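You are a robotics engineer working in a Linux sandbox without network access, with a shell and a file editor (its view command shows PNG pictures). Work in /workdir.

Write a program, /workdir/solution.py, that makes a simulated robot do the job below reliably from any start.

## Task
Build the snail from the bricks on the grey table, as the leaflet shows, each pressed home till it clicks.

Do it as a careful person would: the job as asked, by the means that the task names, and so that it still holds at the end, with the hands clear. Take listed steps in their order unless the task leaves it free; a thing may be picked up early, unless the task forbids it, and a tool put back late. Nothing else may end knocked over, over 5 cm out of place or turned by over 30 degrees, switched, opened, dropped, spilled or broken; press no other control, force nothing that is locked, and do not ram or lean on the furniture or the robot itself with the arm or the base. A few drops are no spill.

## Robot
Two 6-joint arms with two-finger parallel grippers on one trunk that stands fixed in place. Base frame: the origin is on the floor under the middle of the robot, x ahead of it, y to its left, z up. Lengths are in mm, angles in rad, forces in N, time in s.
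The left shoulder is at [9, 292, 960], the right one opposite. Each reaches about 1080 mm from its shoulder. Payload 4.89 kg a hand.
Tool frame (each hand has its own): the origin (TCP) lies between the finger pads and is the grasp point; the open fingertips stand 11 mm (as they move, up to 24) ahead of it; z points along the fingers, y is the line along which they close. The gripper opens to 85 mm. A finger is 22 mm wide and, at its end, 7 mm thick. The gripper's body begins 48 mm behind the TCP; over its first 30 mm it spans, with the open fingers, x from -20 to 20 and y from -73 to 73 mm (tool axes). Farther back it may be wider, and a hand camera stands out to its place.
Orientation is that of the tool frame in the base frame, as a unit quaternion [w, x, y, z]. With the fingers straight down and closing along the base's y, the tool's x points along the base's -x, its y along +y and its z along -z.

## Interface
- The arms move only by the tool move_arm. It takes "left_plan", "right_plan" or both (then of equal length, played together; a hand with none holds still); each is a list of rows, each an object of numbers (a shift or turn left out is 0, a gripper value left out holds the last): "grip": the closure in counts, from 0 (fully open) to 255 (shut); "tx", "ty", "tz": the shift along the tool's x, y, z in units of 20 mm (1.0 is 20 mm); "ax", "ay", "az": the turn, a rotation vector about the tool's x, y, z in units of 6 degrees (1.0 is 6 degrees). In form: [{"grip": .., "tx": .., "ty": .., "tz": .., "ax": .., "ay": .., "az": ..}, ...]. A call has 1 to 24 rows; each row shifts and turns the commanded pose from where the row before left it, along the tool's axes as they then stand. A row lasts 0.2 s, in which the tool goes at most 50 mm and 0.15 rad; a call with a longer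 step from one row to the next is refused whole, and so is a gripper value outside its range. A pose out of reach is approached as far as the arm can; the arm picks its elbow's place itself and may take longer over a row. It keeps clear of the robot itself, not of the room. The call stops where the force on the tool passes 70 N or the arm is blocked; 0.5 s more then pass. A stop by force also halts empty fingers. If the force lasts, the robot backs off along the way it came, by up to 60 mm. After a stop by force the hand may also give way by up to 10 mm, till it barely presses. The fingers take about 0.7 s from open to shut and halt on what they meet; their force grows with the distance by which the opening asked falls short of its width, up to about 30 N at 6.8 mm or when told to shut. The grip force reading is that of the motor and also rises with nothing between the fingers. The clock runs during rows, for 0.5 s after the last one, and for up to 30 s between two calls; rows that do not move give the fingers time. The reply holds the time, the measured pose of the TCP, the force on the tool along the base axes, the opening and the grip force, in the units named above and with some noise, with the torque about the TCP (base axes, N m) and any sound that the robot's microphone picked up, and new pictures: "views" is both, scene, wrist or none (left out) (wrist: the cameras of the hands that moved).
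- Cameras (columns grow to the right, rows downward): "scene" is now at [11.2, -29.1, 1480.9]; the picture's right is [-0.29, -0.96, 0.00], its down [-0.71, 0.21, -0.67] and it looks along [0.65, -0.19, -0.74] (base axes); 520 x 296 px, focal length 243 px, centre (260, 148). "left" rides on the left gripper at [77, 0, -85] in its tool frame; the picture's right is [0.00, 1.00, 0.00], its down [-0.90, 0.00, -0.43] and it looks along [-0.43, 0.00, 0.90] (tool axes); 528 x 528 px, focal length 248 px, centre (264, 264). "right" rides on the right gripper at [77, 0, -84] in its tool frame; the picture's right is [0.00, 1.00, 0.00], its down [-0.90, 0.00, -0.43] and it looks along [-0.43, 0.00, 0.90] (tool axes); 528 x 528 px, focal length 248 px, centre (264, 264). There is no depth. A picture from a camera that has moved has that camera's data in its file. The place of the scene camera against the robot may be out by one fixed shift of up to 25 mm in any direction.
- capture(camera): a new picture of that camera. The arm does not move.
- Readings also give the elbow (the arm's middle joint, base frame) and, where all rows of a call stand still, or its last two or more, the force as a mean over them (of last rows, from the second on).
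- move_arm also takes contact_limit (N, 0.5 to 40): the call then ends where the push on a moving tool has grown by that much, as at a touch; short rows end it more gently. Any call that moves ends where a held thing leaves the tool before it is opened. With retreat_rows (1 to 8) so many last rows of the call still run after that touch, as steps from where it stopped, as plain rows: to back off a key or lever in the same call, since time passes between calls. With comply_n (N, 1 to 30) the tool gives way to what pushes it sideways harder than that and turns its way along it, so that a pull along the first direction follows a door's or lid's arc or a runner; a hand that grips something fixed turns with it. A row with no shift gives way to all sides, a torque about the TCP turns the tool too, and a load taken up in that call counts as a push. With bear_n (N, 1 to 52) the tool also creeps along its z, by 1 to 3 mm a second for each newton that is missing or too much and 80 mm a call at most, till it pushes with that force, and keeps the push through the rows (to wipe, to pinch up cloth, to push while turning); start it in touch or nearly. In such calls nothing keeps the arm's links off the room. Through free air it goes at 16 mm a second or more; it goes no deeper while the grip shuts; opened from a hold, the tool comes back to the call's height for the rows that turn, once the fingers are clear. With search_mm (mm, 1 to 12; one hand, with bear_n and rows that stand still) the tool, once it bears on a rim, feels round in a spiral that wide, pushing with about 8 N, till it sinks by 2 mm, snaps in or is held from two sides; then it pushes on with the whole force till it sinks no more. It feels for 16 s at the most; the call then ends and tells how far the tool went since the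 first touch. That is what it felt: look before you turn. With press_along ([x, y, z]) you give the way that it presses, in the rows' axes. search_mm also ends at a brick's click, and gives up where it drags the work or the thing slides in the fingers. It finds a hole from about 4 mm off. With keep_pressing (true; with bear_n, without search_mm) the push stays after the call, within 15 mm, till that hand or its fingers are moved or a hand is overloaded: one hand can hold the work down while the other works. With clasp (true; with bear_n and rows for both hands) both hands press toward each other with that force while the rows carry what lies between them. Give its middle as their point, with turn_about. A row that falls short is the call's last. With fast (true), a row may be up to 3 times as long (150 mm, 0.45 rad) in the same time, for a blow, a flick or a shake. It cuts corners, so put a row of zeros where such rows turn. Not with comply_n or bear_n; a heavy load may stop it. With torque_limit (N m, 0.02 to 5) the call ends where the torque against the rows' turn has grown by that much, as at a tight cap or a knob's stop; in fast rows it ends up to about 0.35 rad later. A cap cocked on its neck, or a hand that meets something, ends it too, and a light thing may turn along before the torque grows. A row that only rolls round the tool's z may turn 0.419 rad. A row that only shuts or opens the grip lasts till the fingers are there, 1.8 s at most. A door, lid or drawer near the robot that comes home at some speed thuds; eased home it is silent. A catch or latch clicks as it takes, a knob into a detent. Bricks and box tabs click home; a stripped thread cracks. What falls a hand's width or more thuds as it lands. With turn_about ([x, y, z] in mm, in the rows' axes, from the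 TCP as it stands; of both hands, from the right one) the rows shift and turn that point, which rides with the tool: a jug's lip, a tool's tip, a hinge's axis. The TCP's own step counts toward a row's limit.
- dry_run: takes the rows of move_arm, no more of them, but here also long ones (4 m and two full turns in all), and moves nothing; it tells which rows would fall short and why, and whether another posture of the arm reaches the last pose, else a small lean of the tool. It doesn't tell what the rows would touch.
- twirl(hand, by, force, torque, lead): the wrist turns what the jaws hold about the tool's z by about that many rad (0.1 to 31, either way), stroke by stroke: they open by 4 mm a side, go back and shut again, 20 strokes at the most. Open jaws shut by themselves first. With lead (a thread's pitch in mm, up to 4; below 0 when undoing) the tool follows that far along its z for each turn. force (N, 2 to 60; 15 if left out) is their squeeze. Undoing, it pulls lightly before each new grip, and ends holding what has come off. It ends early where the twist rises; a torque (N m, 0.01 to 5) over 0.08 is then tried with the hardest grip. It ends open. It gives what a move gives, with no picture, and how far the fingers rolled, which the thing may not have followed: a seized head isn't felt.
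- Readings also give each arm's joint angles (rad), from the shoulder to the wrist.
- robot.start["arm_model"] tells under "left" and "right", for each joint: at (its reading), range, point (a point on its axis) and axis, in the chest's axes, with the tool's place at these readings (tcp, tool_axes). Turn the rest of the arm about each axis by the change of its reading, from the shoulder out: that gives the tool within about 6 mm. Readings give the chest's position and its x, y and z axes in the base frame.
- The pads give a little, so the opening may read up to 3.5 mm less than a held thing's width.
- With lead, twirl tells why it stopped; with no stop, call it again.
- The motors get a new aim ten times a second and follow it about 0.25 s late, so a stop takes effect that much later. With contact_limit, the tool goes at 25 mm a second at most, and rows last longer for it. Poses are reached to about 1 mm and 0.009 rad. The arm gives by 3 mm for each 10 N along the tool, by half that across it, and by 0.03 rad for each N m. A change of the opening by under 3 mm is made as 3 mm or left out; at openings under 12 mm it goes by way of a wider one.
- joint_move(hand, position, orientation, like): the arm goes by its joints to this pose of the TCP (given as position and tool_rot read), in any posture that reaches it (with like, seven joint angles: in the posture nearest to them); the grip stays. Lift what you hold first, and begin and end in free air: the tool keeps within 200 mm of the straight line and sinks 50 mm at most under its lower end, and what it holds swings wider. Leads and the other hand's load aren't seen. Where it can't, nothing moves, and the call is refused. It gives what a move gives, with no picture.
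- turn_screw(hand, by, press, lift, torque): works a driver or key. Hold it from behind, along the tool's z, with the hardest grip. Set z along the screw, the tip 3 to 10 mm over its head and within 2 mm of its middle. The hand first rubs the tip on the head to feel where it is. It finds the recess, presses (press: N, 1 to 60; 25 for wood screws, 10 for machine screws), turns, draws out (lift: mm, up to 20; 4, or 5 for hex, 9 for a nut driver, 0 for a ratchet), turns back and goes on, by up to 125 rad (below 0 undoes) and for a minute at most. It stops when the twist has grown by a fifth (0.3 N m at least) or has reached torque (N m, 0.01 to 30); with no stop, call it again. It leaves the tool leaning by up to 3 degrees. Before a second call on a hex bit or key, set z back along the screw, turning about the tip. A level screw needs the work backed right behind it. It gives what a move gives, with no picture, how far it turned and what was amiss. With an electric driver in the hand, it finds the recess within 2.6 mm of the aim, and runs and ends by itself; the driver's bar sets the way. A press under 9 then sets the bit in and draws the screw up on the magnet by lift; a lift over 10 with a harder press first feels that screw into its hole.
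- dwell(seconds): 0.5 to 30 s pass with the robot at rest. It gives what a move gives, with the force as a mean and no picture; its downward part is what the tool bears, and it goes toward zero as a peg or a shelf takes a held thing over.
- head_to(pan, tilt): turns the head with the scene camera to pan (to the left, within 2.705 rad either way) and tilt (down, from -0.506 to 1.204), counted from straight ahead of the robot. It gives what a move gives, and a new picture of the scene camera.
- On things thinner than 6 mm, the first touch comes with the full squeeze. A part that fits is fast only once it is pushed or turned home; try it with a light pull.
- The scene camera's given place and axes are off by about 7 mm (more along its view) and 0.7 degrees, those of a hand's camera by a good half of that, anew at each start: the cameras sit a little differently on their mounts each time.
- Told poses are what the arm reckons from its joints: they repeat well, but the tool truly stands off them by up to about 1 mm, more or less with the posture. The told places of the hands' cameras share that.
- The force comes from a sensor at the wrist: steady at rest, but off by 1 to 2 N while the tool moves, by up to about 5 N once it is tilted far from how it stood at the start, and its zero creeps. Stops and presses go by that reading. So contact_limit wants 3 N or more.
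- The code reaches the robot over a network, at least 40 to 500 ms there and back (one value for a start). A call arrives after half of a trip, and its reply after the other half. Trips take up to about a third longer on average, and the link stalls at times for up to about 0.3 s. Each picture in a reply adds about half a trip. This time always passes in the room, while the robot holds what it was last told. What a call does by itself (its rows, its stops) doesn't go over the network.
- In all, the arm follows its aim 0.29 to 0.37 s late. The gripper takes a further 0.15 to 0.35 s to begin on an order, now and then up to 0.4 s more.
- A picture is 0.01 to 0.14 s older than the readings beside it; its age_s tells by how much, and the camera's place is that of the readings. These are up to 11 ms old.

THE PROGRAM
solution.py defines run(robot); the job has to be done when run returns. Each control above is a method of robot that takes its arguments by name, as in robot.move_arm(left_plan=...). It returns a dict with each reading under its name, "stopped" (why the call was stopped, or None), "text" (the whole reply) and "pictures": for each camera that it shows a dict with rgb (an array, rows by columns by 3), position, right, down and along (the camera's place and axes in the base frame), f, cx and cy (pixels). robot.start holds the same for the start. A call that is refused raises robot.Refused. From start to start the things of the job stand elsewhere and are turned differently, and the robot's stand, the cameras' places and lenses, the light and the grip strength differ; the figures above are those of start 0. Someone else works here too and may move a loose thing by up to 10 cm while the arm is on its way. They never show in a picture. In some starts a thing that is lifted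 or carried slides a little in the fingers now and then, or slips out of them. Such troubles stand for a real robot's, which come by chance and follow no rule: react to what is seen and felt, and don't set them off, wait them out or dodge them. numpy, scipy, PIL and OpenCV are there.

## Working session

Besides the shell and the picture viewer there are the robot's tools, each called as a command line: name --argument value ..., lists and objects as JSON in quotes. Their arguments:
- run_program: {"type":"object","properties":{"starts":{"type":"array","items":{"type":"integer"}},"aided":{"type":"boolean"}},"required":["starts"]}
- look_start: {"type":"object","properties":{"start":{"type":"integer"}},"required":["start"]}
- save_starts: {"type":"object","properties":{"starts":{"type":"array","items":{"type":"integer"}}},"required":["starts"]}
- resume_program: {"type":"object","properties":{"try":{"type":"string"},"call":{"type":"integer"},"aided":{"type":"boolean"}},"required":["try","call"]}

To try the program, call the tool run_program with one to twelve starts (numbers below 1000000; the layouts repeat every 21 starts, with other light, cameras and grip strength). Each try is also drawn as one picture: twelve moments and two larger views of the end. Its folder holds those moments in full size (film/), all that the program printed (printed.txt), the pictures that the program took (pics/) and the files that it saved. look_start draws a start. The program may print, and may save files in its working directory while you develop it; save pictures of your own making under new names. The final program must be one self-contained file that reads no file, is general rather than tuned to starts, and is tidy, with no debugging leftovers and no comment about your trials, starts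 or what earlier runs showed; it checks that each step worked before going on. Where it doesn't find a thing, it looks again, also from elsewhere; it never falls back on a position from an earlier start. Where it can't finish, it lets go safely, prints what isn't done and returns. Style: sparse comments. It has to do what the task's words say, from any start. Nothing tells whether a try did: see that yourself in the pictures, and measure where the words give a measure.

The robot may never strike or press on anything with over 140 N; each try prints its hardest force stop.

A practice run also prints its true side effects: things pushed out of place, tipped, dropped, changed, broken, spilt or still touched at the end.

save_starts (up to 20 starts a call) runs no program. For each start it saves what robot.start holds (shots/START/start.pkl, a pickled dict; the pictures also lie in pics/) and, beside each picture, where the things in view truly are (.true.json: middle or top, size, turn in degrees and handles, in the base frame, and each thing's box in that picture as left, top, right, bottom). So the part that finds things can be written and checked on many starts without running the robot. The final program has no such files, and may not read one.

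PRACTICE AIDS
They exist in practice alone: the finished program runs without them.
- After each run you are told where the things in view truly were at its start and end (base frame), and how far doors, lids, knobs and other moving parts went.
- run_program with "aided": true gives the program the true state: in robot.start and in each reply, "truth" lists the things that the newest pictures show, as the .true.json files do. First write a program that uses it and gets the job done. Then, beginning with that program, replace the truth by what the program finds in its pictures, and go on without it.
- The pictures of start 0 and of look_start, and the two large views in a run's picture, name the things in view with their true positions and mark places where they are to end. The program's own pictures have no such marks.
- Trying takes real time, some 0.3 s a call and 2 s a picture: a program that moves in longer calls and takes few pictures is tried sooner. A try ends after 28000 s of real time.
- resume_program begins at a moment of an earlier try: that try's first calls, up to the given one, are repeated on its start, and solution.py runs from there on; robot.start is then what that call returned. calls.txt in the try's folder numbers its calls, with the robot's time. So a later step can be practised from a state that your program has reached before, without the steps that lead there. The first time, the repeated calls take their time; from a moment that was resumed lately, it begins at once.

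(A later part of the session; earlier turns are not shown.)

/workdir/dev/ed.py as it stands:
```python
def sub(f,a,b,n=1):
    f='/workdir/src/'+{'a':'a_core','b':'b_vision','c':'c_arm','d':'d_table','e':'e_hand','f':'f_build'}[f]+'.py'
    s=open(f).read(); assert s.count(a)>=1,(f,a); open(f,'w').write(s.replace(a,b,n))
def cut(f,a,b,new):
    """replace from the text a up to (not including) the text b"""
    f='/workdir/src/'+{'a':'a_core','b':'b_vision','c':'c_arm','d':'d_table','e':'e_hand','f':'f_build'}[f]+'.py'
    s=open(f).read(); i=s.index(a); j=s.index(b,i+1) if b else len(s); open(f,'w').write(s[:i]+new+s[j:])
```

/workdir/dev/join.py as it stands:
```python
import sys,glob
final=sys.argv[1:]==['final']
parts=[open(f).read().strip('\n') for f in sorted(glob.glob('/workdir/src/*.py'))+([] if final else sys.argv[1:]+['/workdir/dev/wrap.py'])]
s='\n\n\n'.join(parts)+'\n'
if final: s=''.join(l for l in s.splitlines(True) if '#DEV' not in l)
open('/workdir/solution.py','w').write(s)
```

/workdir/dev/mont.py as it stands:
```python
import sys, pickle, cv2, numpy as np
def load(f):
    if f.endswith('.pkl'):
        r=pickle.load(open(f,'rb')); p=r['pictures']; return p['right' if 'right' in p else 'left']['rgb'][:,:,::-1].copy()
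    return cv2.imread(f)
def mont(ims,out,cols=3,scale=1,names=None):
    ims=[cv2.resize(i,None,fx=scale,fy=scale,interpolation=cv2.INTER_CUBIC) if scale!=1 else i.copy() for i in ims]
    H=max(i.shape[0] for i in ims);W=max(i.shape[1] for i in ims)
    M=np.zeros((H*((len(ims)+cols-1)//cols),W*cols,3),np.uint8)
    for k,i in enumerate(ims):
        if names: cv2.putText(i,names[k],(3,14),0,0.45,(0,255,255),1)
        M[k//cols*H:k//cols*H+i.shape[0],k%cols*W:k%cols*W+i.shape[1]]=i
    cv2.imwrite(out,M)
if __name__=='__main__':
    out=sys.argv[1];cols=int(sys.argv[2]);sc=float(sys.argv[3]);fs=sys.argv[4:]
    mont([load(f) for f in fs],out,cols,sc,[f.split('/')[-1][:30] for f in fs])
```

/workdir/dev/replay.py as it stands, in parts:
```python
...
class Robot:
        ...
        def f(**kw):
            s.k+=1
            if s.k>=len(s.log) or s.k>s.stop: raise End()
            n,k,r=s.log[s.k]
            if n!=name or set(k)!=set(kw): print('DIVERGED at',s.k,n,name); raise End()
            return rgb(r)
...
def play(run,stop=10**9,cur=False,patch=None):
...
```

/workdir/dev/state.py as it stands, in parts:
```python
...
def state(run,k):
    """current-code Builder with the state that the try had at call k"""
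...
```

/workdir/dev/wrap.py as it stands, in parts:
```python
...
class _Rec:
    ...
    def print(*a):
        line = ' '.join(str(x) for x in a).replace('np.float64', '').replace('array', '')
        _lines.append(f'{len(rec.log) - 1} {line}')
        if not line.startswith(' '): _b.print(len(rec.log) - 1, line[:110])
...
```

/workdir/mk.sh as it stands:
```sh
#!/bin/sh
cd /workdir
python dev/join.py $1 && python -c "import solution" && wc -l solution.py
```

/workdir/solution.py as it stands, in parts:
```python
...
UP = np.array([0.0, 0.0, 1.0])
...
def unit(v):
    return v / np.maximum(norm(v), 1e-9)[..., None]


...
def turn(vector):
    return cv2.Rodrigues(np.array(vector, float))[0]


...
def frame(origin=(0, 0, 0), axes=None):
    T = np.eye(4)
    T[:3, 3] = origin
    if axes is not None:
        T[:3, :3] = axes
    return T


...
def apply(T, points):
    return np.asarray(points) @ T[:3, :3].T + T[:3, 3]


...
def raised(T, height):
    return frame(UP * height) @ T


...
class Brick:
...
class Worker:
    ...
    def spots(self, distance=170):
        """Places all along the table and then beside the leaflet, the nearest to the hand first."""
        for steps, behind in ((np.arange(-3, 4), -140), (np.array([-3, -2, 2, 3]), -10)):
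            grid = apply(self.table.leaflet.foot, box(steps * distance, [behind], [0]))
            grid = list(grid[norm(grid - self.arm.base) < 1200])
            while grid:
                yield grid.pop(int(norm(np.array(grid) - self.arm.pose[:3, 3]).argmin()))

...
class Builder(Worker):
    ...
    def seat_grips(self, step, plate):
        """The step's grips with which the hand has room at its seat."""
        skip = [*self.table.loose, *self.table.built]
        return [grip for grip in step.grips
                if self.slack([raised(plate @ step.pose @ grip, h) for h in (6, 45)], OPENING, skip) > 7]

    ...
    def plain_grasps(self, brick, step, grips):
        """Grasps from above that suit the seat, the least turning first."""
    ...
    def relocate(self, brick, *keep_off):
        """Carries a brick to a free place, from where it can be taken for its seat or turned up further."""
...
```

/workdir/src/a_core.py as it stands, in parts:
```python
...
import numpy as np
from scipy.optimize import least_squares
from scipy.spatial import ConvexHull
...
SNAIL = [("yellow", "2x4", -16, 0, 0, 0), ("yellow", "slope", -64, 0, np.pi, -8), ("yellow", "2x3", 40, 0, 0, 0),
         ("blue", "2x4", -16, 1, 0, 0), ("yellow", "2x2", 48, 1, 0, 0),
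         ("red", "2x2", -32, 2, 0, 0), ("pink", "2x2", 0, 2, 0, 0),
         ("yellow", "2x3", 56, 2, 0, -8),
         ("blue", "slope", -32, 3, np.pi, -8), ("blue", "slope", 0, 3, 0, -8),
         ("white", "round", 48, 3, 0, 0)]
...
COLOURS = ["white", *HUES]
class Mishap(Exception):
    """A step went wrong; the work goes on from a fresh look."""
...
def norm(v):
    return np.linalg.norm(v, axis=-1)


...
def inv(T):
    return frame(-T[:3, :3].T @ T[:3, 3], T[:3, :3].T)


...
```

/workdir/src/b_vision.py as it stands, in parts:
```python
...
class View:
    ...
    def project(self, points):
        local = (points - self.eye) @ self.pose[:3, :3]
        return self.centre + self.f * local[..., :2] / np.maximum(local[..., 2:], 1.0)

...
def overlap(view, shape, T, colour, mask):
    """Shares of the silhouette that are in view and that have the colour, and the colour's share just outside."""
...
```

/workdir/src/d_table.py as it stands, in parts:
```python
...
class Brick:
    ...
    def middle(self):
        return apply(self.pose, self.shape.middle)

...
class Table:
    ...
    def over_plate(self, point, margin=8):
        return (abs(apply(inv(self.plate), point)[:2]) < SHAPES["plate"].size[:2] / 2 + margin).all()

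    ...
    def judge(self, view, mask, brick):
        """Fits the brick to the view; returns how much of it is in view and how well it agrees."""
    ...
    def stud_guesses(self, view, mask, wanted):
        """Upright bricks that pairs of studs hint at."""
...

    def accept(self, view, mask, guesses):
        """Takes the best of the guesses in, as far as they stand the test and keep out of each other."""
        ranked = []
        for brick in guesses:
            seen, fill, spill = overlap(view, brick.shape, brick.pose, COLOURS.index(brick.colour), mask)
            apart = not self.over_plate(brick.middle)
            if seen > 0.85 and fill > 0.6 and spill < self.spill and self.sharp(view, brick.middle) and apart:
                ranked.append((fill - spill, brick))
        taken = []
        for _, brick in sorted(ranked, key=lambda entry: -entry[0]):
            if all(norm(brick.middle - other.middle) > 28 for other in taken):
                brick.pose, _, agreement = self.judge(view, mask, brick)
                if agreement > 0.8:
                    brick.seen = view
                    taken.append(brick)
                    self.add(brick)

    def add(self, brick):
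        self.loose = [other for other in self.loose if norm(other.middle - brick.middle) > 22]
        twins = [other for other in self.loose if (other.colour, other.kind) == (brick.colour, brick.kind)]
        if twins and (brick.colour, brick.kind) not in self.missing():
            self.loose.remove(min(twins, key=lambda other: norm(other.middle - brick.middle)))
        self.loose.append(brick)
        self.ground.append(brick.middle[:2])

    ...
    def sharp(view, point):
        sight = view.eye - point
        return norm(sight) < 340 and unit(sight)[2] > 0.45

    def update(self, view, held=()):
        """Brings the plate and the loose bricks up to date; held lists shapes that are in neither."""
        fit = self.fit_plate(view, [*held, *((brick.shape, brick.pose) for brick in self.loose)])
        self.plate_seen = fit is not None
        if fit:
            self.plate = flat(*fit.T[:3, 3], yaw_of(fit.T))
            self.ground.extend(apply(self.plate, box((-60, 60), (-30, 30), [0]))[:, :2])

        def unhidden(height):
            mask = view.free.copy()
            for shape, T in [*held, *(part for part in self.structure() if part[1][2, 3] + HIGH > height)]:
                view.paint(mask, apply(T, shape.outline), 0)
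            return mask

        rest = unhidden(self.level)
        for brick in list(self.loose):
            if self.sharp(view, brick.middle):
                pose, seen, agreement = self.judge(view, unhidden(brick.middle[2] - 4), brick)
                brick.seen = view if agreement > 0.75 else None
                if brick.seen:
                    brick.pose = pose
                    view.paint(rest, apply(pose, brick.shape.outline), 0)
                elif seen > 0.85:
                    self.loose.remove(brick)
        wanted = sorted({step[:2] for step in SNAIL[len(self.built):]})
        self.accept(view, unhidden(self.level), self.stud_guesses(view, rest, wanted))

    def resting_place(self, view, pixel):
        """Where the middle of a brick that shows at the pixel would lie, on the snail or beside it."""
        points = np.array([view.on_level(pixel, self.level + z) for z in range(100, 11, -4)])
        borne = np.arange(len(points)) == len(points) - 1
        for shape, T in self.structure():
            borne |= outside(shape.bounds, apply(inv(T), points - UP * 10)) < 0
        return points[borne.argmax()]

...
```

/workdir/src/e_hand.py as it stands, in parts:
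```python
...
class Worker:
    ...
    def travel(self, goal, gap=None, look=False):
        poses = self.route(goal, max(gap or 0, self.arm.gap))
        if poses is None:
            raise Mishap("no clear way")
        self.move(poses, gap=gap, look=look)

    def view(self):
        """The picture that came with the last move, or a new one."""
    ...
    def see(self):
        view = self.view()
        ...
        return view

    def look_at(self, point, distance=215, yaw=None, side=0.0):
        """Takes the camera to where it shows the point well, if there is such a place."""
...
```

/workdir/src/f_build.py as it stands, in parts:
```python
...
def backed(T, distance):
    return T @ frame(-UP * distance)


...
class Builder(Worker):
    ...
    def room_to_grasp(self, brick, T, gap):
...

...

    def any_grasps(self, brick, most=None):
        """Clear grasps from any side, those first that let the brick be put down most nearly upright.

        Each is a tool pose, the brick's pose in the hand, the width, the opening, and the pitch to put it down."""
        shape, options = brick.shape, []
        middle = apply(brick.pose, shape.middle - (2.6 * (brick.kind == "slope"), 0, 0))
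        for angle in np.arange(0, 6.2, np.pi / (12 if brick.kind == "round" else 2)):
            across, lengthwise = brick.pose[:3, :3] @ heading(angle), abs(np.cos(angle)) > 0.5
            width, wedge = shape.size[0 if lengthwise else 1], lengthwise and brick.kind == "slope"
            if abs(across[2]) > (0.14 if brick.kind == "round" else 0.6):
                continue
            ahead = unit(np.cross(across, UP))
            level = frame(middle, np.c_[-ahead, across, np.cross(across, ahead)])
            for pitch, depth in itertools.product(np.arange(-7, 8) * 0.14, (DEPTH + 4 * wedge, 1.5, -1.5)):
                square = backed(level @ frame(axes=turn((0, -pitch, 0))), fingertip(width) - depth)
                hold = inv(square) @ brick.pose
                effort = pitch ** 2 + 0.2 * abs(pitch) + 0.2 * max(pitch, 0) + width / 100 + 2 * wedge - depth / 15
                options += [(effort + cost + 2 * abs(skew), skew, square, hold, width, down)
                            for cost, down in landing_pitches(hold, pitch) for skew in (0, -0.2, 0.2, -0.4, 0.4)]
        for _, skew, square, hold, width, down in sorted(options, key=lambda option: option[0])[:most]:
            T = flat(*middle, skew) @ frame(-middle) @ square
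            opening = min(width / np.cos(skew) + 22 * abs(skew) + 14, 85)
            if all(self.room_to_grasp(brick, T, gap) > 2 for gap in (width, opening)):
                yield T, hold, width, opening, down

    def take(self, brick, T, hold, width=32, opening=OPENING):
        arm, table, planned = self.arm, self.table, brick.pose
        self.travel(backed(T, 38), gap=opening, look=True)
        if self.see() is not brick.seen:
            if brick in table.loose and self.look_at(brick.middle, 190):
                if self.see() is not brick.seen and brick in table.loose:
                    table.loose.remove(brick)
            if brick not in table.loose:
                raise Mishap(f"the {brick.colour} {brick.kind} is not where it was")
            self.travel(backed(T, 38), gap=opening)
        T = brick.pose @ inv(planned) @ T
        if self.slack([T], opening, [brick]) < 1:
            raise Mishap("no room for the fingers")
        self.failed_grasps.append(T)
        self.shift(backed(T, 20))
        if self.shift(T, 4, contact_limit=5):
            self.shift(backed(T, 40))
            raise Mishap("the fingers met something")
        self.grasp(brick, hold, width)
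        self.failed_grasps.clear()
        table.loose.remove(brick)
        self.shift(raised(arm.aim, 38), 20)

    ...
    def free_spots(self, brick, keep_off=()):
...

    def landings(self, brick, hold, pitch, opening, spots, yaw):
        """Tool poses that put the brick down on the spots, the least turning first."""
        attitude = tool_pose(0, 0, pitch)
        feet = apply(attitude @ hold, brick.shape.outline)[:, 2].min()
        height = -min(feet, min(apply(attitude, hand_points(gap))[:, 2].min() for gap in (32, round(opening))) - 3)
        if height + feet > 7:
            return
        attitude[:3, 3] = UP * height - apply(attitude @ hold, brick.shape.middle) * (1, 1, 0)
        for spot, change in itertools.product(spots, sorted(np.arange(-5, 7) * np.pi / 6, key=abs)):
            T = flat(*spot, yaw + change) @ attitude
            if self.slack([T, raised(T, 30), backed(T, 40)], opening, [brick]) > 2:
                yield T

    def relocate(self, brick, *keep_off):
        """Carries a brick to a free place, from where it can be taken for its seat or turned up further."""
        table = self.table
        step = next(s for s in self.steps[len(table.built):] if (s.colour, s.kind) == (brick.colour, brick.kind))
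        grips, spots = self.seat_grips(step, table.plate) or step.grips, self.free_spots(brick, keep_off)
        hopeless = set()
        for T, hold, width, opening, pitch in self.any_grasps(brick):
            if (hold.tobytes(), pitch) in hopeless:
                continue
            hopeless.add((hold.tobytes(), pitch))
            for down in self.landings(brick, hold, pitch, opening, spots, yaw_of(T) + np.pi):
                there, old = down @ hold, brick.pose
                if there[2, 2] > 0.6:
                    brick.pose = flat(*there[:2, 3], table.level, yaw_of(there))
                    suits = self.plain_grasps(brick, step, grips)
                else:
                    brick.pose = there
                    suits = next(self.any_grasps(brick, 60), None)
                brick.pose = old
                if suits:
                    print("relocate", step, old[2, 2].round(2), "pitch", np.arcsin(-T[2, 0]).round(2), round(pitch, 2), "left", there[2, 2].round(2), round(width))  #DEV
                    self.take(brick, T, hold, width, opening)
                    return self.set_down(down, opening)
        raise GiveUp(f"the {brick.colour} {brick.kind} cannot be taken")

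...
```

View /workdir/runs/021_start71/film.png

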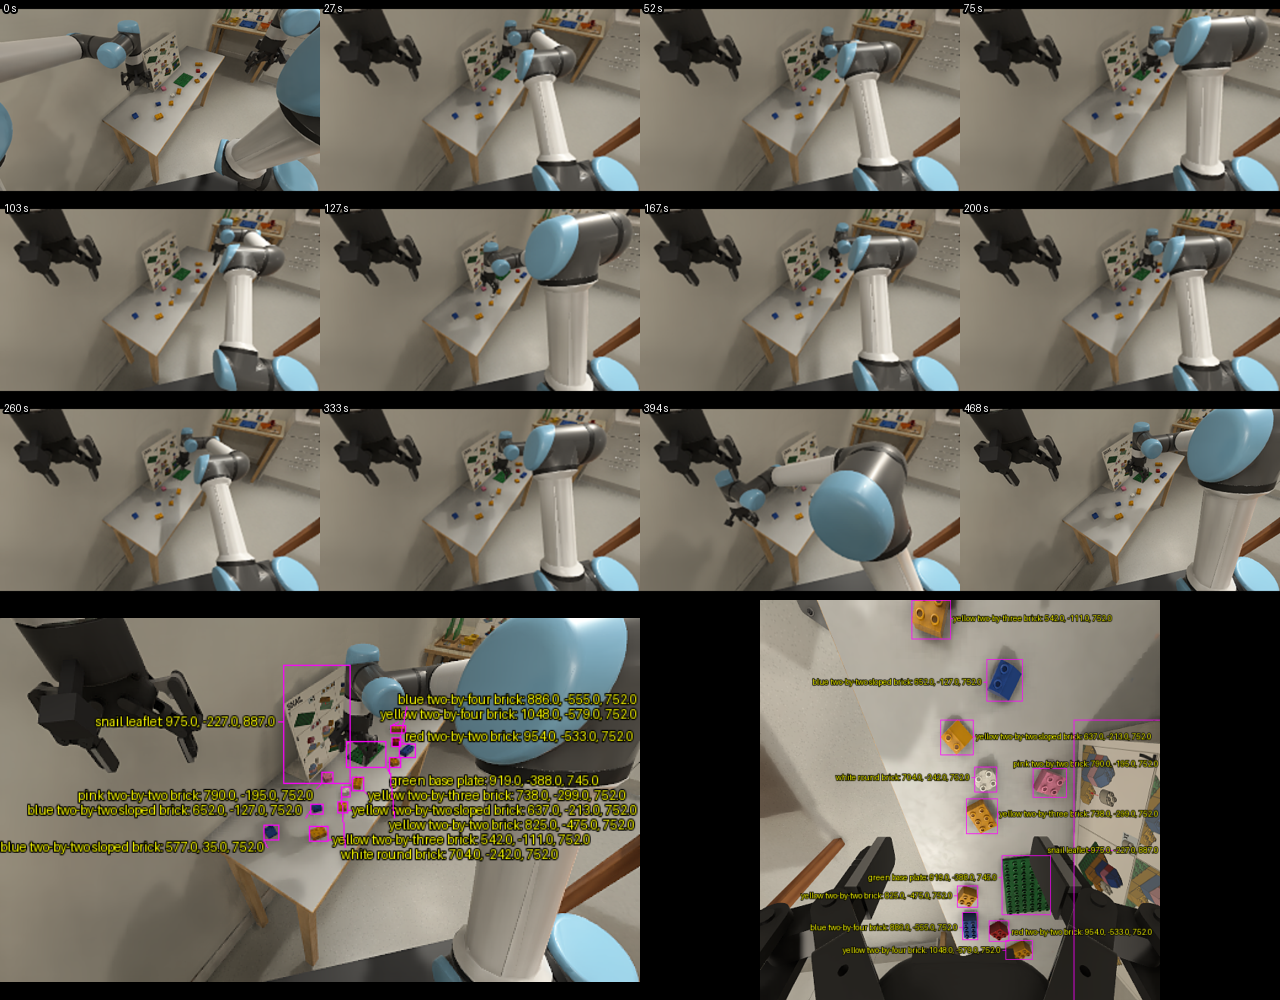

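```bash
cd /workdir && python - <<'E'
import sys; sys.path[:0]=['dev']
from replay import *
P=np.array([1048,-579,752.])
def patch(G):
    old=G['Table'].update
    def upd(t,view,held=()):
        old(t,view,held)
        px=view.project(P); d=np.linalg.norm(view.eye-P)
        if (px>0).all() and (px<528).all() and d<420:
            near=[(b.colour,b.kind) for b in t.loose if np.linalg.norm(b.middle-P)<40]
            T=G['flat'](1048,-579,t.level,np.radians(-105)); sh=G['SHAPES']['2x4']
            b=G['Brick']('yellow','2x4',T)
            print(G['rob'].k,px.round(),round(d),'sharp',t.sharp(view,P),'free',view.free[int(px[1]),int(px[0])],near,np.round(G['overlap'](view,sh,T,G['COLOURS'].index('yellow'),view.free),2),round(t.judge(view,view.free,b)[2],2))
    G['Table'].update=upd
G=play('21:71',80,patch=patch)
E
```

```text
13 [391. 382.] 359 sharp False free 0 [] [0.02 0.   0.  ] 0.0
21 [ 24. 307.] 321 sharp True free 1 [('yellow', '2x3')] [0.68 1.   0.04] 0.99
21 [ 80. 260.] 282 sharp True free 1 [('yellow', '2x3')] [1.   0.98 0.03] 0.99
21 [340. 395.] 292 sharp True free 1 [('yellow', '2x3')] [0.5  0.99 0.01] 1.0
22 [352. 296.] 258 sharp True free 1 [('yellow', '2x3')] [0.84 0.99 0.03] 1.0
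23 [221. 192.] 202 sharp True free 1 [('yellow', '2x3')] [1.   1.   0.18] 1.0
31 [240. 348.] 213 sharp True free 1 [('yellow', '2x3')] [1.   1.   0.02] 1.0
32 [248. 152.] 197 sharp True free 1 [('yellow', '2x3')] [1.  1.  0.1] 0.99
   identify yellow 0.75 None
44 [272. 240.] 178 sharp True free 1 [('yellow', '2x3')] [1.   0.99 0.09] 0.96
45 [448. 295.] 180 sharp True free 1 [('yellow', '2x3')] [0.81 0.98 0.04] 0.98
52 [260. 218.] 202 sharp True free 1 [('yellow', '2x3')] [1.   0.99 0.1 ] 0.99
   identify yellow 0.75 None
62 [195. 457.] 363 sharp False free 0 [('yellow', '2x3')] [0.02 0.76 0.  ] 0.0
63 [229. 326.] 242 sharp True free 1 [('yellow', '2x3')] [1.   0.99 0.02] 0.98
64 [262. 133.] 146 sharp True free 1 [('yellow', '2x3')] [1.   1.   0.08] 1.0
65 [374. 372.] 176 sharp True free 0 [('yellow', '2x3')] [0.36 1.   0.06] 0.0
   identify yellow 0.75 None
74 [297. 195.] 201 sharp True free 1 [('yellow', '2x3')] [1.   0.99 0.07] 0.99
   identify yellow 0.75 None
 level 741.31 mount [-1.08 -1.51  3.26] leaflet 158 [ 927.57 -268.28  741.31] -44.3 209.0 15.7 [('yellow', '2x4')] 255.6
move plate
stopped: 
 Traceback (most recent call last):
  File "sol", line 1671, in run
  File "sol", line 1615, in build
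  File "sol", line 1585, in advance
  File "sol", line 1233, in move_plate
  File "sol", line 1050, in fingers_on_plate
  File "sol", line 927, in shift
  File "sol", line 914, in move
  File "sol", line 584, in follow
  File "sol", line 566, in call
  File "/workdir/dev/replay.py", line 21, in f
    if s.k>=len(s.log) or s.k>s.stop: raise End()
                                      ^^^^^^^^^^^
replay.End
```

```bash
cd /workdir && cat > dev/adds.py <<'E'
import sys; sys.path[:0]=['/workdir/dev']
from replay import *
def patch(G):
    old=G['Table'].add
    def add(t,b):
        v=b.seen
        print('ADD',G['rob'].k,b.colour,b.kind,b.middle.round(), v and (v.project(b.middle).round(),np.round(G['overlap'](v,b.shape,b.pose,G['COLOURS'].index(b.colour),v.free),2))); old(t,b)
    G['Table'].add=add
G=play(sys.argv[1],int(sys.argv[2]),cur=len(sys.argv)>3,patch=patch)
E
python dev/adds.py 21:71 33 2>&1 | grep ADD; python dev/replay.py pics 21:71 11 12 13 19 20 21
```

```text
ADD 4 yellow 2x3 [ 736. -298.  756.] (array([423., 257.]), array([1., 1., 0.]))
ADD 4 white round [ 702. -242.  756.] (array([452., 306.]), array([1., 1., 0.]))
ADD 13 yellow 2x2 [ 828. -474.  756.] (array([206., 288.]), array([1., 1., 0.]))
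ADD 13 blue 2x4 [ 889. -554.  756.] (array([260., 357.]), array([1., 1., 0.]))
ADD 13 red 2x2 [ 957. -533.  756.] (array([326., 348.]), array([0.88, 0.98, 0.  ]))
ADD 21 yellow 2x3 [1052. -570.  753.] (array([ 36., 311.]), array([0.86, 0.99, 0.05]))
ADD 21 red 2x2 [ 955. -533.  753.] (array([ 89., 156.]), array([1. , 0.8, 0. ]))
ADD 21 yellow 2x2 [ 827. -474.  753.] (array([ 93., 286.]), array([1., 1., 0.]))
ADD 22 blue 2x4 [ 887. -554.  753.] (array([183., 257.]), array([1.  , 0.99, 0.  ]))
ADD 25 white round [ 705. -242.  753.] (array([103., 288.]), array([1., 1., 0.]))
ADD 25 pink 2x2 [ 790. -196.  753.] (array([ 39., 185.]), array([0.97, 1.  , 0.  ]))
ADD 25 yellow slope [ 638. -215.  753.] (array([ 77., 336.]), array([0.87, 1.  , 0.  ]))
ADD 25 yellow 2x3 [ 739. -299.  753.] (array([166., 270.]), array([1.  , 0.97, 0.  ]))
ADD 26 yellow 2x3 [ 543. -113.  753.] (array([ 93., 319.]), array([1., 1., 0.]))
ADD 26 blue slope [ 652. -127.  753.] (array([106., 220.]), array([1., 1., 0.]))
ADD 28 blue slope [577.  35. 753.] (array([408.,  71.]), array([1., 1., 0.]))
```

```bash
cd /workdir && python - <<'E'
import sys; sys.path[:0]=['dev']
from ed import *
cut('d','''    def accept(self, view, mask, guesses):''','''    def add(self, brick):''','''    def accept(self, view, mask, guesses):
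        """Takes the best of the guesses in, as far as they stand the test and beat the bricks known there."""
        ranked = []
        for brick in [*self.loose, *guesses]:
            seen, fill, spill = overlap(view, brick.shape, brick.pose, COLOURS.index(brick.colour), mask)
            if brick.seen is view:
                ranked.append((fill - spill + (0.05 if brick.upright else 2), brick))
            elif (brick not in self.loose and seen > 0.85 and fill > 0.6 and spill < self.spill
                  and self.sharp(view, brick.middle) and not self.over_plate(brick.middle)):
                ranked.append((fill - spill, brick))
        taken = []
        for _, brick in sorted(ranked, key=lambda entry: -entry[0]):
            if brick.seen is not view and all(norm(brick.middle - other.middle) > 28 for other in taken):
                brick.pose, _, agreement = self.judge(view, mask, brick)
                if agreement > 0.8:
                    brick.seen = view
                    self.add(brick)
            taken += [brick] * (brick.seen is view)

''')
cut('d','''        rest = unhidden(self.level)''','''    def resting_place''','''        for brick in list(self.loose):
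            if self.sharp(view, brick.middle):
                pose, seen, agreement = self.judge(view, unhidden(brick.middle[2] - 4), brick)
                brick.seen = view if agreement > 0.75 else None
                if brick.seen:
                    brick.pose = pose
                elif seen > 0.85:
                    self.loose.remove(brick)
        mask, wanted = unhidden(self.level), sorted({step[:2] for step in SNAIL[len(self.built):]})
        self.accept(view, mask, self.stud_guesses(view, mask, wanted))

''')
E
./mk.sh; python dev/adds.py 21:71 33 cur 2>&1 | grep "ADD\|DIV\|level"
```

```text
1710 solution.py
ADD 4 yellow 2x3 [ 736. -298.  756.] (array([423., 257.]), array([1., 1., 0.]))
ADD 4 white round [ 702. -242.  756.] (array([452., 306.]), array([1., 1., 0.]))
ADD 13 yellow 2x2 [ 828. -474.  756.] (array([206., 288.]), array([1., 1., 0.]))
ADD 13 blue 2x4 [ 889. -554.  756.] (array([260., 357.]), array([1., 1., 0.]))
ADD 13 red 2x2 [ 957. -533.  756.] (array([326., 348.]), array([0.88, 0.98, 0.  ]))
ADD 21 yellow 2x3 [1052. -570.  753.] (array([ 36., 311.]), array([0.86, 0.99, 0.05]))
ADD 21 yellow 2x4 [1050. -578.  753.] (array([ 82., 262.]), array([1., 1., 0.]))
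ADD 21 red 2x2 [ 955. -533.  753.] (array([ 89., 156.]), array([1. , 0.8, 0. ]))
ADD 21 yellow 2x2 [ 827. -474.  753.] (array([ 93., 286.]), array([1., 1., 0.]))
ADD 22 blue 2x4 [ 887. -554.  753.] (array([183., 257.]), array([1.  , 0.99, 0.  ]))
ADD 25 white round [ 705. -242.  753.] (array([103., 288.]), array([1., 1., 0.]))
ADD 25 pink 2x2 [ 790. -196.  753.] (array([ 39., 185.]), array([0.97, 1.  , 0.  ]))
ADD 25 yellow slope [ 638. -215.  753.] (array([ 77., 336.]), array([0.87, 1.  , 0.  ]))
ADD 25 yellow 2x3 [ 739. -299.  753.] (array([166., 270.]), array([1.  , 0.97, 0.  ]))
ADD 26 yellow 2x3 [ 543. -113.  753.] (array([ 93., 319.]), array([1., 1., 0.]))
ADD 26 blue slope [ 652. -127.  753.] (array([106., 220.]), array([1., 1., 0.]))
ADD 28 blue slope [577.  35. 753.] (array([408.,  71.]), array([1., 1., 0.]))
 level 741.31 mount [-1.08 -1.51  3.26] leaflet 158 [ 927.57 -268.28  741.31] -44.3 209.0 15.7 [] 82.2
DIVERGED at 29 move_arm move_arm
    if n!=name or set(k)!=set(kw): print('DIVERGED at',s.k,n,name); raise End()
DIVERGED at 30 move_arm move_arm
```

```bash
cd /workdir && python - <<'E'
import sys; sys.path[:0]=['dev']
from ed import *
cut('f','''        self.travel(backed(T, 38), gap=opening, look=True)
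        if self.see()''','''        T = brick.pose @ inv(planned) @ T''','''        self.travel(backed(T, 38), gap=opening, look=True)
        if self.see() is not brick.seen and brick in table.loose:
            if self.look_at(brick.middle, 190) and self.see() is not brick.seen and brick in table.loose:
                table.loose.remove(brick)
            if brick in table.loose:
                self.travel(backed(T, 38), gap=opening)
        if brick not in table.loose:
            raise Mishap(f"the {brick.colour} {brick.kind} is not where it was")
''')
E
./mk.sh; python dev/replay.py calls 21:71 0 23; python - <<'E'
import sys; sys.path[:0]=['/workdir/dev']
from replay import *
def patch(G):
    ls=G['least_squares']
    def l2(f,x0,**k):
        r=ls(f,x0,**k); print('LS',G['rob'].k,r.x.round(3),np.std(f(r.x)[:-6]).round(3),len(f(r.x))); return r
    G['least_squares']=l2
    c=G['Builder'].calibrate
    def c2(B,t):
        print('touch',t); r=c(B,t); print('cal',r,G['rob'].k); return r
    G['Builder'].calibrate=c2
G=play('21:71',22,patch=patch)
E
```

```text
1710 solution.py
1 move 9 [329.9, 130.8, 1249.5] 85.2 [-0.9, 0.2, -1.2]   
2 move 8 [488.0, -608.4, 1122.1] 85.2 [1.3, 0.3, 0.5]   PIC
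3 move 4 [450.0, -515.5, 1122.2] 85.2 [1.2, -0.2, 0.4]   PIC
4 move 15 g 0 [872.5, -327.7, 871.2] 85.2 [-0.1, -0.1, 0.4]   PIC
5 move 6 g 255 [869.1, -376.8, 814.9] 0.0 [0.0, -0.2, 0.4]   
6 move 24 4 [869.4, -376.8, 779.0] 0.0 [0.1, 0.2, 0.4]   
7 move 13 4 [869.8, -376.8, 775.5] 0.0 [-0.3, -0.2, 0.4]  ght hand): the force on the tool changed by as muc 
8 move 1 [869.2, -376.8, 815.2] 0.0 [0.0, 0.2, -0.2]   
9 move 6 g 0 [897.3, -348.4, 833.2] 85.2 [-0.2, -0.5, -0.2]   PIC
10 move 3 g 0 [941.0, -400.8, 858.1] 85.2 [0.0, 0.1, -0.1]   PIC
11 move 12 g 0 [870.0, -325.7, 838.7] 85.2 [0.4, -0.9, 0.6]   PIC
12 move 23 g 0 [876.2, -428.3, 838.9] 85.2 [0.1, 0.2, 0.2]   PIC
13 move 2 g 0 [875.3, -423.1, 872.8] 85.2 [0.1, -0.1, -0.3]   PIC
14 move 5 g 255 [951.1, -386.6, 814.7] 0.0 [-0.2, -0.4, 0.6]   
15 move 24 4 [951.5, -387.1, 778.6] 0.0 [0.0, 0.2, 0.7]   
16 move 13 4 [951.4, -386.9, 775.8] 0.0 [0.3, -0.2, 1.6]  ght hand): the force on the tool changed by as muc 
17 move 1 [950.8, -387.0, 815.1] 0.0 [0.2, -0.1, -0.2]   
18 move 8 g 0 [955.3, -360.6, 843.6] 84.8 [0.6, -0.2, 0.5]   PIC
19 move 3 g 0 [993.0, -410.5, 867.1] 84.8 [0.7, -0.1, 0.3]   PIC
20 move 12 g 0 [928.9, -336.0, 836.9] 84.8 [0.6, -0.4, 0.3]   PIC
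21 move 23 g 0 [957.4, -437.7, 839.0] 84.8 [0.1, 0.0, 0.1]   PIC
22 move 4 g 0 [957.3, -532.9, 874.9] 84.8 [0.4, 0.4, 0.2]   PIC
touch [ 869.84 -376.78  751.47]
LS 12 [  -1.05   -1.09    3.4     0.     -0.     -0.    949.17 -386.9    -0.83] 0.071 454
cal False 12
touch [ 951.32 -387.08  751.71]
LS 21 [  -1.08   -1.5     3.26    0.     -0.      0.    949.27 -387.17   -0.83] 0.069 482
cal True 21
stopped: 
 Traceback (most recent call last):
  File "sol", line 1669, in run
  File "sol", line 1200, in prepare
  File "sol", line 1125, in search
  File "sol", line 965, in look_at
  File "sol", line 914, in move
  File "sol", line 584, in follow
  File "sol", line 566, in call
  File "/workdir/dev/replay.py", line 21, in f
    if s.k>=len(s.log) or s.k>s.stop: raise End()
                                      ^^^^^^^^^^^
replay.End
```

```bash
cd /workdir && sed -n '/left the fingers/,+14p' runs/021_start73/full.txt | cut -c1-200; python - <<'E'
import sys; sys.path[:0]=['/workdir/dev']
from replay import *
def patch(G):
    B=G['Builder']; r=B.relocate; import itertools
    def rel(b,brick,*a):
        if brick.kind=='slope':
            print('REL',G['rob'].k,brick.middle.round(),'yaw',np.degrees(G['yaw_of'](brick.pose)).round(),'spots',[s[:2].round() for s in b.free_spots(brick)][:10])
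            for T,hold,w,o,p in itertools.islice(b.any_grasps(brick),5):
                print('   grasp pitch',np.arcsin(-T[2,0]).round(2),'down',round(p,2),w, 'landings',len(list(b.landings(brick,hold,p,o,b.free_spots(brick),G['yaw_of'](T)+np.pi))))
        return r(b,brick,*a)
    B.relocate=rel
    sd=B.set_down
    def s2(b,T,o):
        P=T@b.hold; print('  SET',P[:3,3].round(),np.degrees(G['yaw_of'](P)).round(),P[2,2].round(2)); return sd(b,T,o)
    B.set_down=s2
G=play('21:73',125,patch=patch)
E
```

```text
52 again: the yellow slope left the fingers
61    identify yellow 0.91 ('slope', ([ 837.69, -265.52,  746.88]), (-0.74))
61 relocate yellow slope -0.74 pitch -0.0 0.0 left -0.74 31
79    identify yellow 0.92 ('slope', ([ 837.96, -265.27,  746.21]), (-0.75))
79 relocate yellow slope -0.75 pitch -0.0 0.0 left -0.75 31
97    identify yellow 0.97 ('slope', ([ 839.09, -264.96,  746.2 ]), (-0.74))
97 relocate yellow slope -0.74 pitch -0.0 0.0 left -0.74 31
115    identify yellow 0.92 ('slope', ([ 838.11, -265.35,  746.32]), (-0.74))
115 relocate yellow slope -0.74 pitch -0.7 0.98 left 0.75 31
127  take yellow slope 326.8
134    hold [ 1.18 -0.65  0.22] [-0.19 -0.7  -0.06]
136    hold [ 0.49 -0.13 -0.21] [-0.22 -1.02 -0.17]
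138    hover (([ 0.13, -0.51,  6.81]), (0.55))
139    press True (([ 0.08, -0.43,  0.01]), (0.46)) [-0.1, 0.5, 0.9]
140    measure True True (([ 0.16, -0.07, -0.  ]), (0.19))
 level 739.87 mount [ 1.07 -3.7  -9.73] leaflet 140 [ 894.71 -236.98  739.87] -45.0 207.0 16.2 [] 55.0
relocate yellow 2x4 1.0 pitch -0.56 -0.56 left 1.0 31
  SET [ 924. -520.  740.] -47.0 1.0
 take yellow 2x4 78.7
   hold [ 0.03  0.99 -0.01] [ 0.3  -0.08 -1.18]
   hold [ 0.01 -0.12 -0.28] [ 0.22 -0.16  0.03]
   hover (array([ 0.06, -0.37,  6.24]), np.float64(0.44))
   press False (array([ 0.1 , -0.56,  3.04]), np.float64(0.62)) [-0.3, 0.0, 1.0]
   measure False True (array([0.16, 0.04, 2.96]), np.float64(0.29))
   top True 0.4 [-0.3, -0.3, 3.1]
   measure True True (array([ 0.13, -0.07, -0.  ]), np.float64(0.19))
 take yellow slope 112.0
again: the yellow slope left the fingers
   identify yellow 0.91 ('slope', array([ 837.69, -265.52,  746.88]), np.float64(-0.74))
REL 61 [ 838. -266.  747.] yaw -42.0 spots [array([ 838., -265.]), array([ 810., -237.]), array([ 895., -463.]), array([ 852., -477.]), array([ 866., -294.]), array([ 923., -492.]), array([ 782., -209.]), array([ 881., -506.]), array([ 626., -110.]), array([ 909., -534.])]
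   grasp pitch -0.0 down 0.0 31.2 landings 106
   grasp pitch -0.0 down 0.0 31.2 landings 102
   grasp pitch -0.0 down 0.0 31.2 landings 106
   grasp pitch -0.0 down 0.0 31.2 landings 102
   grasp pitch -0.14 down -0.14 31.2 landings 114
relocate yellow slope -0.74 pitch -0.0 0.0 left -0.74 31
  SET [ 845. -270.  755.] -40.0 -0.74
   identify yellow 0.92 ('slope', array([ 837.96, -265.27,  746.21]), np.float64(-0.75))
REL 79 [ 838. -265.  746.] yaw -40.0 spots [array([ 838., -265.]), array([ 810., -237.]), array([ 909., -449.]), array([ 852., -477.]), array([ 866., -294.]), array([ 895., -492.]), array([ 782., -209.]), array([ 626., -110.]), array([ 923., -520.]), array([ 584., -124.])]
   grasp pitch -0.0 down 0.0 31.2 landings 106
   grasp pitch -0.0 down 0.0 31.2 landings 102
   grasp pitch -0.0 down 0.0 31.2 landings 106
   grasp pitch -0.0 down 0.0 31.2 landings 102
   grasp pitch -0.14 down -0.14 31.2 landings 114
relocate yellow slope -0.75 pitch -0.0 0.0 left -0.75 31
  SET [ 845. -271.  755.] -40.0 -0.75
   identify yellow 0.97 ('slope', array([ 839.09, -264.96,  746.2 ]), np.float64(-0.74))
REL 97 [ 839. -265.  746.] yaw -39.0 spots [array([ 838., -265.]), array([ 810., -237.]), array([ 895., -463.]), array([ 852., -477.]), array([ 866., -294.]), array([ 923., -492.]), array([ 782., -209.]), array([ 881., -506.]), array([ 626., -110.]), array([ 909., -534.])]
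   grasp pitch -0.0 down 0.0 31.2 landings 106
   grasp pitch -0.0 down 0.0 31.2 landings 102
   grasp pitch -0.0 down 0.0 31.2 landings 106
   grasp pitch -0.0 down 0.0 31.2 landings 102
   grasp pitch -0.14 down -0.14 31.2 landings 114
relocate yellow slope -0.74 pitch -0.0 0.0 left -0.74 31
  SET [ 844. -270.  755.] -39.0 -0.75
   identify yellow 0.92 ('slope', array([ 838.11, -265.35,  746.32]), np.float64(-0.74))
REL 115 [ 838. -265.  746.] yaw -40.0 spots [array([ 838., -265.]), array([ 810., -237.]), array([ 895., -463.]), array([ 852., -477.]), array([ 866., -294.]), array([ 923., -492.]), array([ 782., -209.]), array([ 881., -506.]), array([ 626., -110.]), array([ 909., -534.])]
   grasp pitch -0.7 down 0.98 31.2 landings 24
   grasp pitch 0.7 down -0.98 31.2 landings 30
   grasp pitch -0.7 down 0.98 31.2 landings 23
   grasp pitch 0.7 down -0.98 31.2 landings 31
   grasp pitch -0.7 down 0.98 31.2 landings 20
relocate yellow slope -0.74 pitch -0.7 0.98 left 0.75 31
  SET [ 832. -260.  755.] -39.0 0.75
stopped: 
 Traceback (most recent call last):
  File "sol", line 1671, in run
  File "sol", line 1615, in build
  File "sol", line 1595, in advance
  File "<stdin>", line 10, in rel
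  File "sol", line 1372, in relocate
  File "<stdin>", line 14, in s2
  File "sol", line 1383, in set_down
  File "sol", line 1125, in search
  File "sol", line 965, in look_at
  File "sol", line 914, in move
  File "sol", line 584, in follow
  File "sol", line 566, in call
  File "/workdir/dev/replay.py", line 21, in f
    if s.k>=len(s.log) or s.k>s.stop: raise End()
                                      ^^^^^^^^^^^
replay.End
```

```bash
cd /workdir && python - <<'E'
import sys; sys.path[:0]=['dev']
from ed import *
sub('f','def any_grasps(self, brick, most=None):','def any_grasps(self, brick, choosy=False):')
sub('f','''        for _, skew, square, hold, width, down in sorted(options, key=lambda option: option[0])[:most]:
''','''        options.sort(key=lambda option: option[0])
        if choosy:
            options = [option for option in options[:60] if option[0] < 9]
        for _, skew, square, hold, width, down in options:
''')
sub('f','''            if all(self.room_to_grasp(brick, T, gap) > 2 for gap in (width, opening)):''','''            if all(self.room_to_grasp(brick, T, gap) > 2 + choosy for gap in (width, opening)):''')
sub('f','self.any_grasps(brick, 60)','self.any_grasps(brick, choosy=True)')
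E
./mk.sh; python - <<'E'
import sys; sys.path[:0]=['/workdir/dev']
from replay import *
def patch(G):
    B=G['Builder']; r=B.relocate; import itertools
    def rel(b,brick,*a):
        if brick.kind=='slope':
            print('REL',G['rob'].k,brick.middle.round(),'yaw',np.degrees(G['yaw_of'](brick.pose)).round())
            rg=B.room_to_grasp; n=[0]
            def rg2(b,br,T,gap):
                x=rg(b,br,T,gap); n[0]+=1
                if n[0]<14: print('    room',round(x,1),np.arcsin(-T[2,0]).round(2),round(gap))
                return x
            B.room_to_grasp=rg2
        return r(b,brick,*a)
    B.relocate=rel
    sd=B.set_down
    def s2(b,T,o):
        P=T@b.hold; print('  SET',P[:3,3].round(),np.degrees(G['yaw_of'](P)).round(),P[2,2].round(2)); return sd(b,T,o)
    B.set_down=s2
G=play('21:73',70,cur=True,patch=patch)
E
```

```text
1713 solution.py
 level 739.87 mount [ 1.07 -3.7  -9.73] leaflet 140 [ 894.71 -236.98  739.87] -45.0 207.0 16.2 [] 55.0
relocate yellow 2x4 1.0 pitch -0.56 -0.56 left 1.0 31
  SET [ 924. -520.  740.] -47.0 1.0
 take yellow 2x4 78.7
   hold [ 0.03  0.99 -0.01] [ 0.3  -0.08 -1.18]
   hold [ 0.01 -0.12 -0.28] [ 0.22 -0.16  0.03]
   hover (array([ 0.06, -0.37,  6.24]), np.float64(0.44))
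   press False (array([ 0.1 , -0.56,  3.04]), np.float64(0.62)) [-0.3, 0.0, 1.0]
   measure False True (array([0.16, 0.04, 2.96]), np.float64(0.29))
   top True 0.4 [-0.3, -0.3, 3.1]
   measure True True (array([ 0.13, -0.07, -0.  ]), np.float64(0.19))
 take yellow slope 112.0
again: the yellow slope left the fingers
   identify yellow 0.91 ('slope', array([ 837.69, -265.52,  746.88]), np.float64(-0.74))
REL 61 [ 838. -266.  747.] yaw -42.0
    room -4.0 -0.98 31
    room -3.5 -0.84 31
    room -4.0 -0.98 31
    room -3.5 -0.84 31
    room -2.9 -0.7 31
    room -17.7 0.98 31
    room -2.2 -0.98 31
    room -4.0 -0.98 31
    room -3.5 0.84 31
    room -1.4 -0.84 31
    room -17.7 0.98 31
    room -2.2 -0.98 31
    room -2.9 0.7 31
stopped: the yellow slope cannot be taken
DIVERGED at 62 move_arm move_arm
```

```bash
cd /workdir && python - <<'E'
import sys; sys.path[:0]=['dev']
from ed import *
sub('f','''(2.6 * (brick.kind == "slope"), 0, 0))
''','''(2.6 * (brick.kind == "slope"), 0, 0))
        middle[2] = max(middle[2], self.table.level + shape.middle[2])
''')
E
./mk.sh; cat dev/cases.py dev/state.py | head -70
```

```text
1714 solution.py
import sys, pickle, glob; sys.path[:0]=['/workdir/dev','/workdir']
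import numpy as np, cv2
from mont import mont
import solution as S
np.set_printoptions(precision=2,suppress=True,linewidth=200)
cases=[dict(c,run=f.split('/')[-2]) for f in sorted(glob.glob('/workdir/runs/*/cases.pkl')) for c in pickle.load(open(f,'rb'))]
cases=[c for c in cases if len(c['views'])>=4 and c['truth']['centre'][2]>700]
def setup(c):
    t=S.Table(); t.level=c['level']; t.plate=c['plate']; t.ground=list(c['ground'])
    t.leaflet=object.__new__(S.Leaflet); t.leaflet.__dict__.update(c['leaflet'])
    for (col,kind,pose),e in zip(c['built'],S.SNAIL):
        s=S.Step(*e); s.pose=pose; t.built.append(s)
    t.loose=[S.Brick(*b) for b in c['loose']]
    views=[]
    for pic,tool,gap in c['views']:
        v=S.View(pic,c['mount'],tool,gap); t.leaflet.mask(v); views.append(v)
    return t,views
def crop(v,p,half=45,k=2,im=None):
    im=v.rgb[:,:,::-1].astype(np.uint8) if im is None else im
    x,y=v.project(np.array(p,float))
    return cv2.resize(cv2.getRectSubPix(im,(2*half,2*half),(float(round(x))-0.5,float(round(y))-0.5)),None,fx=k,fy=k,interpolation=cv2.INTER_CUBIC)
if __name__=='__main__':
    ims=[];names=[]
    for i,c in enumerate(cases):
        print(i,c['run'],c['mode'],c['colour'],c['kind'],c['truth']['centre'],c['truth']['tilt'],len(c['views']))
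        t,views=setup(c)
        for j in range(5): ims.append(crop(views[min(j,len(views)-1)],c['truth']['centre'],32,2)); names.append(str(i))
    mont(ims,'/workdir/pics/m1.png',10,1,names)
import sys; sys.path[:0]=['/workdir/dev','/workdir']
from replay import *
import solution as S
from mont import mont
def state(run,k):
    """current-code Builder with the state that the try had at call k"""
    def patch(G): G['print']=lambda *a:None; G['Builder'].withdraw=lambda s:None
    G=play(run,k,patch=patch); O=G['B']; log=G['rob'].log
    class R: start=log[0][2]
    B=S.Builder(R,O.arm.hand); t,o=B.table,O.table
    B.mount=O.mount; t.level,t.plate,t.ground,t.lost_at=o.level,o.plate,list(o.ground),o.lost_at
    t.leaflet=object.__new__(S.Leaflet); t.leaflet.__dict__.update(o.leaflet.__dict__)
    for a,b in zip(B.steps,O.steps): a.pose=b.pose
    t.built=B.steps[:len(o.built)]; t.loose=[S.Brick(b.colour,b.kind,b.pose) for b in o.loose]
    if O.held: B.held,B.hold=S.Brick(O.held.colour,O.held.kind,O.held.pose),O.hold
    def view(j):
        B.arm.read(rgb(log[j][2])); B.arm.aim=B.arm.pose; return B.view()
    B.arm.read(log[k][2]); B.arm.aim=B.arm.pose
    return B,view,log
```

```bash
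cd /workdir && cat > dev/plan.py <<'E'
import sys,time; sys.path[:0]=['/workdir/dev','/workdir']
from state import *
from solution import *
S.print=lambda *a:None
B,view,log=state(sys.argv[1],int(sys.argv[2])); t=B.table
rng=np.random.default_rng(int(sys.argv[3]))
def settle(shape,T):
    """rolls to the face that lies under the centre of mass"""
    c=apply(T,shape.corners.mean(0)); N=shape.planes[:,:3]@T[:3,:3].T; d=-(shape.planes[:,:3]@shape.corners.mean(0)+shape.planes[:,3])
    k=np.argmin(np.where(N[:,2]<-0.05,d/np.maximum(-N[:,2],1e-6),1e9)); n=N[k]
    R=turn(unit(np.cross(n,-UP))*np.arccos(np.clip(-n[2],-1,1)))@T[:3,:3]
    P=frame(c-R@shape.corners.mean(0),R); return raised(P,t.level-apply(P,shape.outline)[:,2].min())
B.take=lambda brick,T,hold,*a:(setattr(B,'held',brick),setattr(B,'hold',hold))
def down(T,o): b=B.held; B.held=None; b.pose=settle(b.shape,T@B.hold)
B.set_down=down
base=list(t.loose); built=list(t.built)
for n in range(int(sys.argv[4])):
    step=B.steps[rng.choice([k for k in (3,5,7,8,8,8,10) if k>=len(built)])]
    real=[b for b in base if (b.colour,b.kind)==(step.colour,step.kind)][0]
    b=Brick(step.colour,step.kind,real.pose); t.loose=[x for x in base if x is not real]+[b]
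    b.pose=frame(t.plate[:3,3]+[*rng.uniform(-200,200,2),0]); spots=B.free_spots(b)
    b.pose=settle(b.shape,frame(spots[rng.integers(3)]+UP*30,Rotation.random(random_state=rng).as_matrix()))
    hist=[round(float(b.pose[2,2]),2)]; t0=time.time(); res='LOOP'
    for i in range(6):
        if B.plain_grasps(b,step,B.seat_grips(step,t.plate)): res='ok'; break
        try: B.relocate(b)
        except GiveUp: res='GIVEUP'; break
        hist.append(round(float(b.pose[2,2]),2))
    print(res,step,hist,round(time.time()-t0),flush=True)
E
(OMP_NUM_THREADS=1 timeout 550 python dev/plan.py 21:73 52 1 45 > /tmp/p1.txt 2>&1 & OMP_NUM_THREADS=1 timeout 550 python dev/plan.py 21:76 62 2 45 > /tmp/p2.txt 2>&1 & wait); cat /tmp/p1.txt /tmp/p2.txt | sort | awk '{$NF=""; print}' | uniq -c; cat /tmp/p1.txt /tmp/p2.txt | awk '{print $NF}' | sort -n | tail -3
```

```text
      3 ok blue 2x4 [-0.0, 1.0] 
      3 ok blue 2x4 [-1.0, -0.0, 1.0] 
      4 ok blue 2x4 [1.0] 
      7 ok blue slope [-0.0, 1.0] 
      3 ok blue slope [-0.77, -0.77, 1.0] 
      8 ok blue slope [-0.77, 1.0] 
      1 ok blue slope [-1.0, -0.77, 1.0] 
      2 ok blue slope [-1.0, 0.0, 1.0] 
     10 ok blue slope [0.0, 1.0] 
     11 ok blue slope [1.0] 
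      1 ok red 2x2 [-0.0, 1.0] 
      1 ok red 2x2 [-1.0, -0.0, 1.0] 
      3 ok red 2x2 [-1.0, 0.0, 1.0] 
      2 ok red 2x2 [0.0, 1.0] 
      6 ok red 2x2 [1.0] 
      6 ok white round [-0.0, 1.0] 
      1 ok white round [-1.0, -0.0, 1.0] 
      3 ok white round [-1.0, 0.0, 1.0] 
      4 ok white round [0.0, 1.0] 
      5 ok white round [1.0] 
      3 ok yellow 2x3 [-0.0, 1.0] 
      1 ok yellow 2x3 [-1.0, 0.0, 1.0] 
      2 ok yellow 2x3 [1.0] 
0
0
0
```

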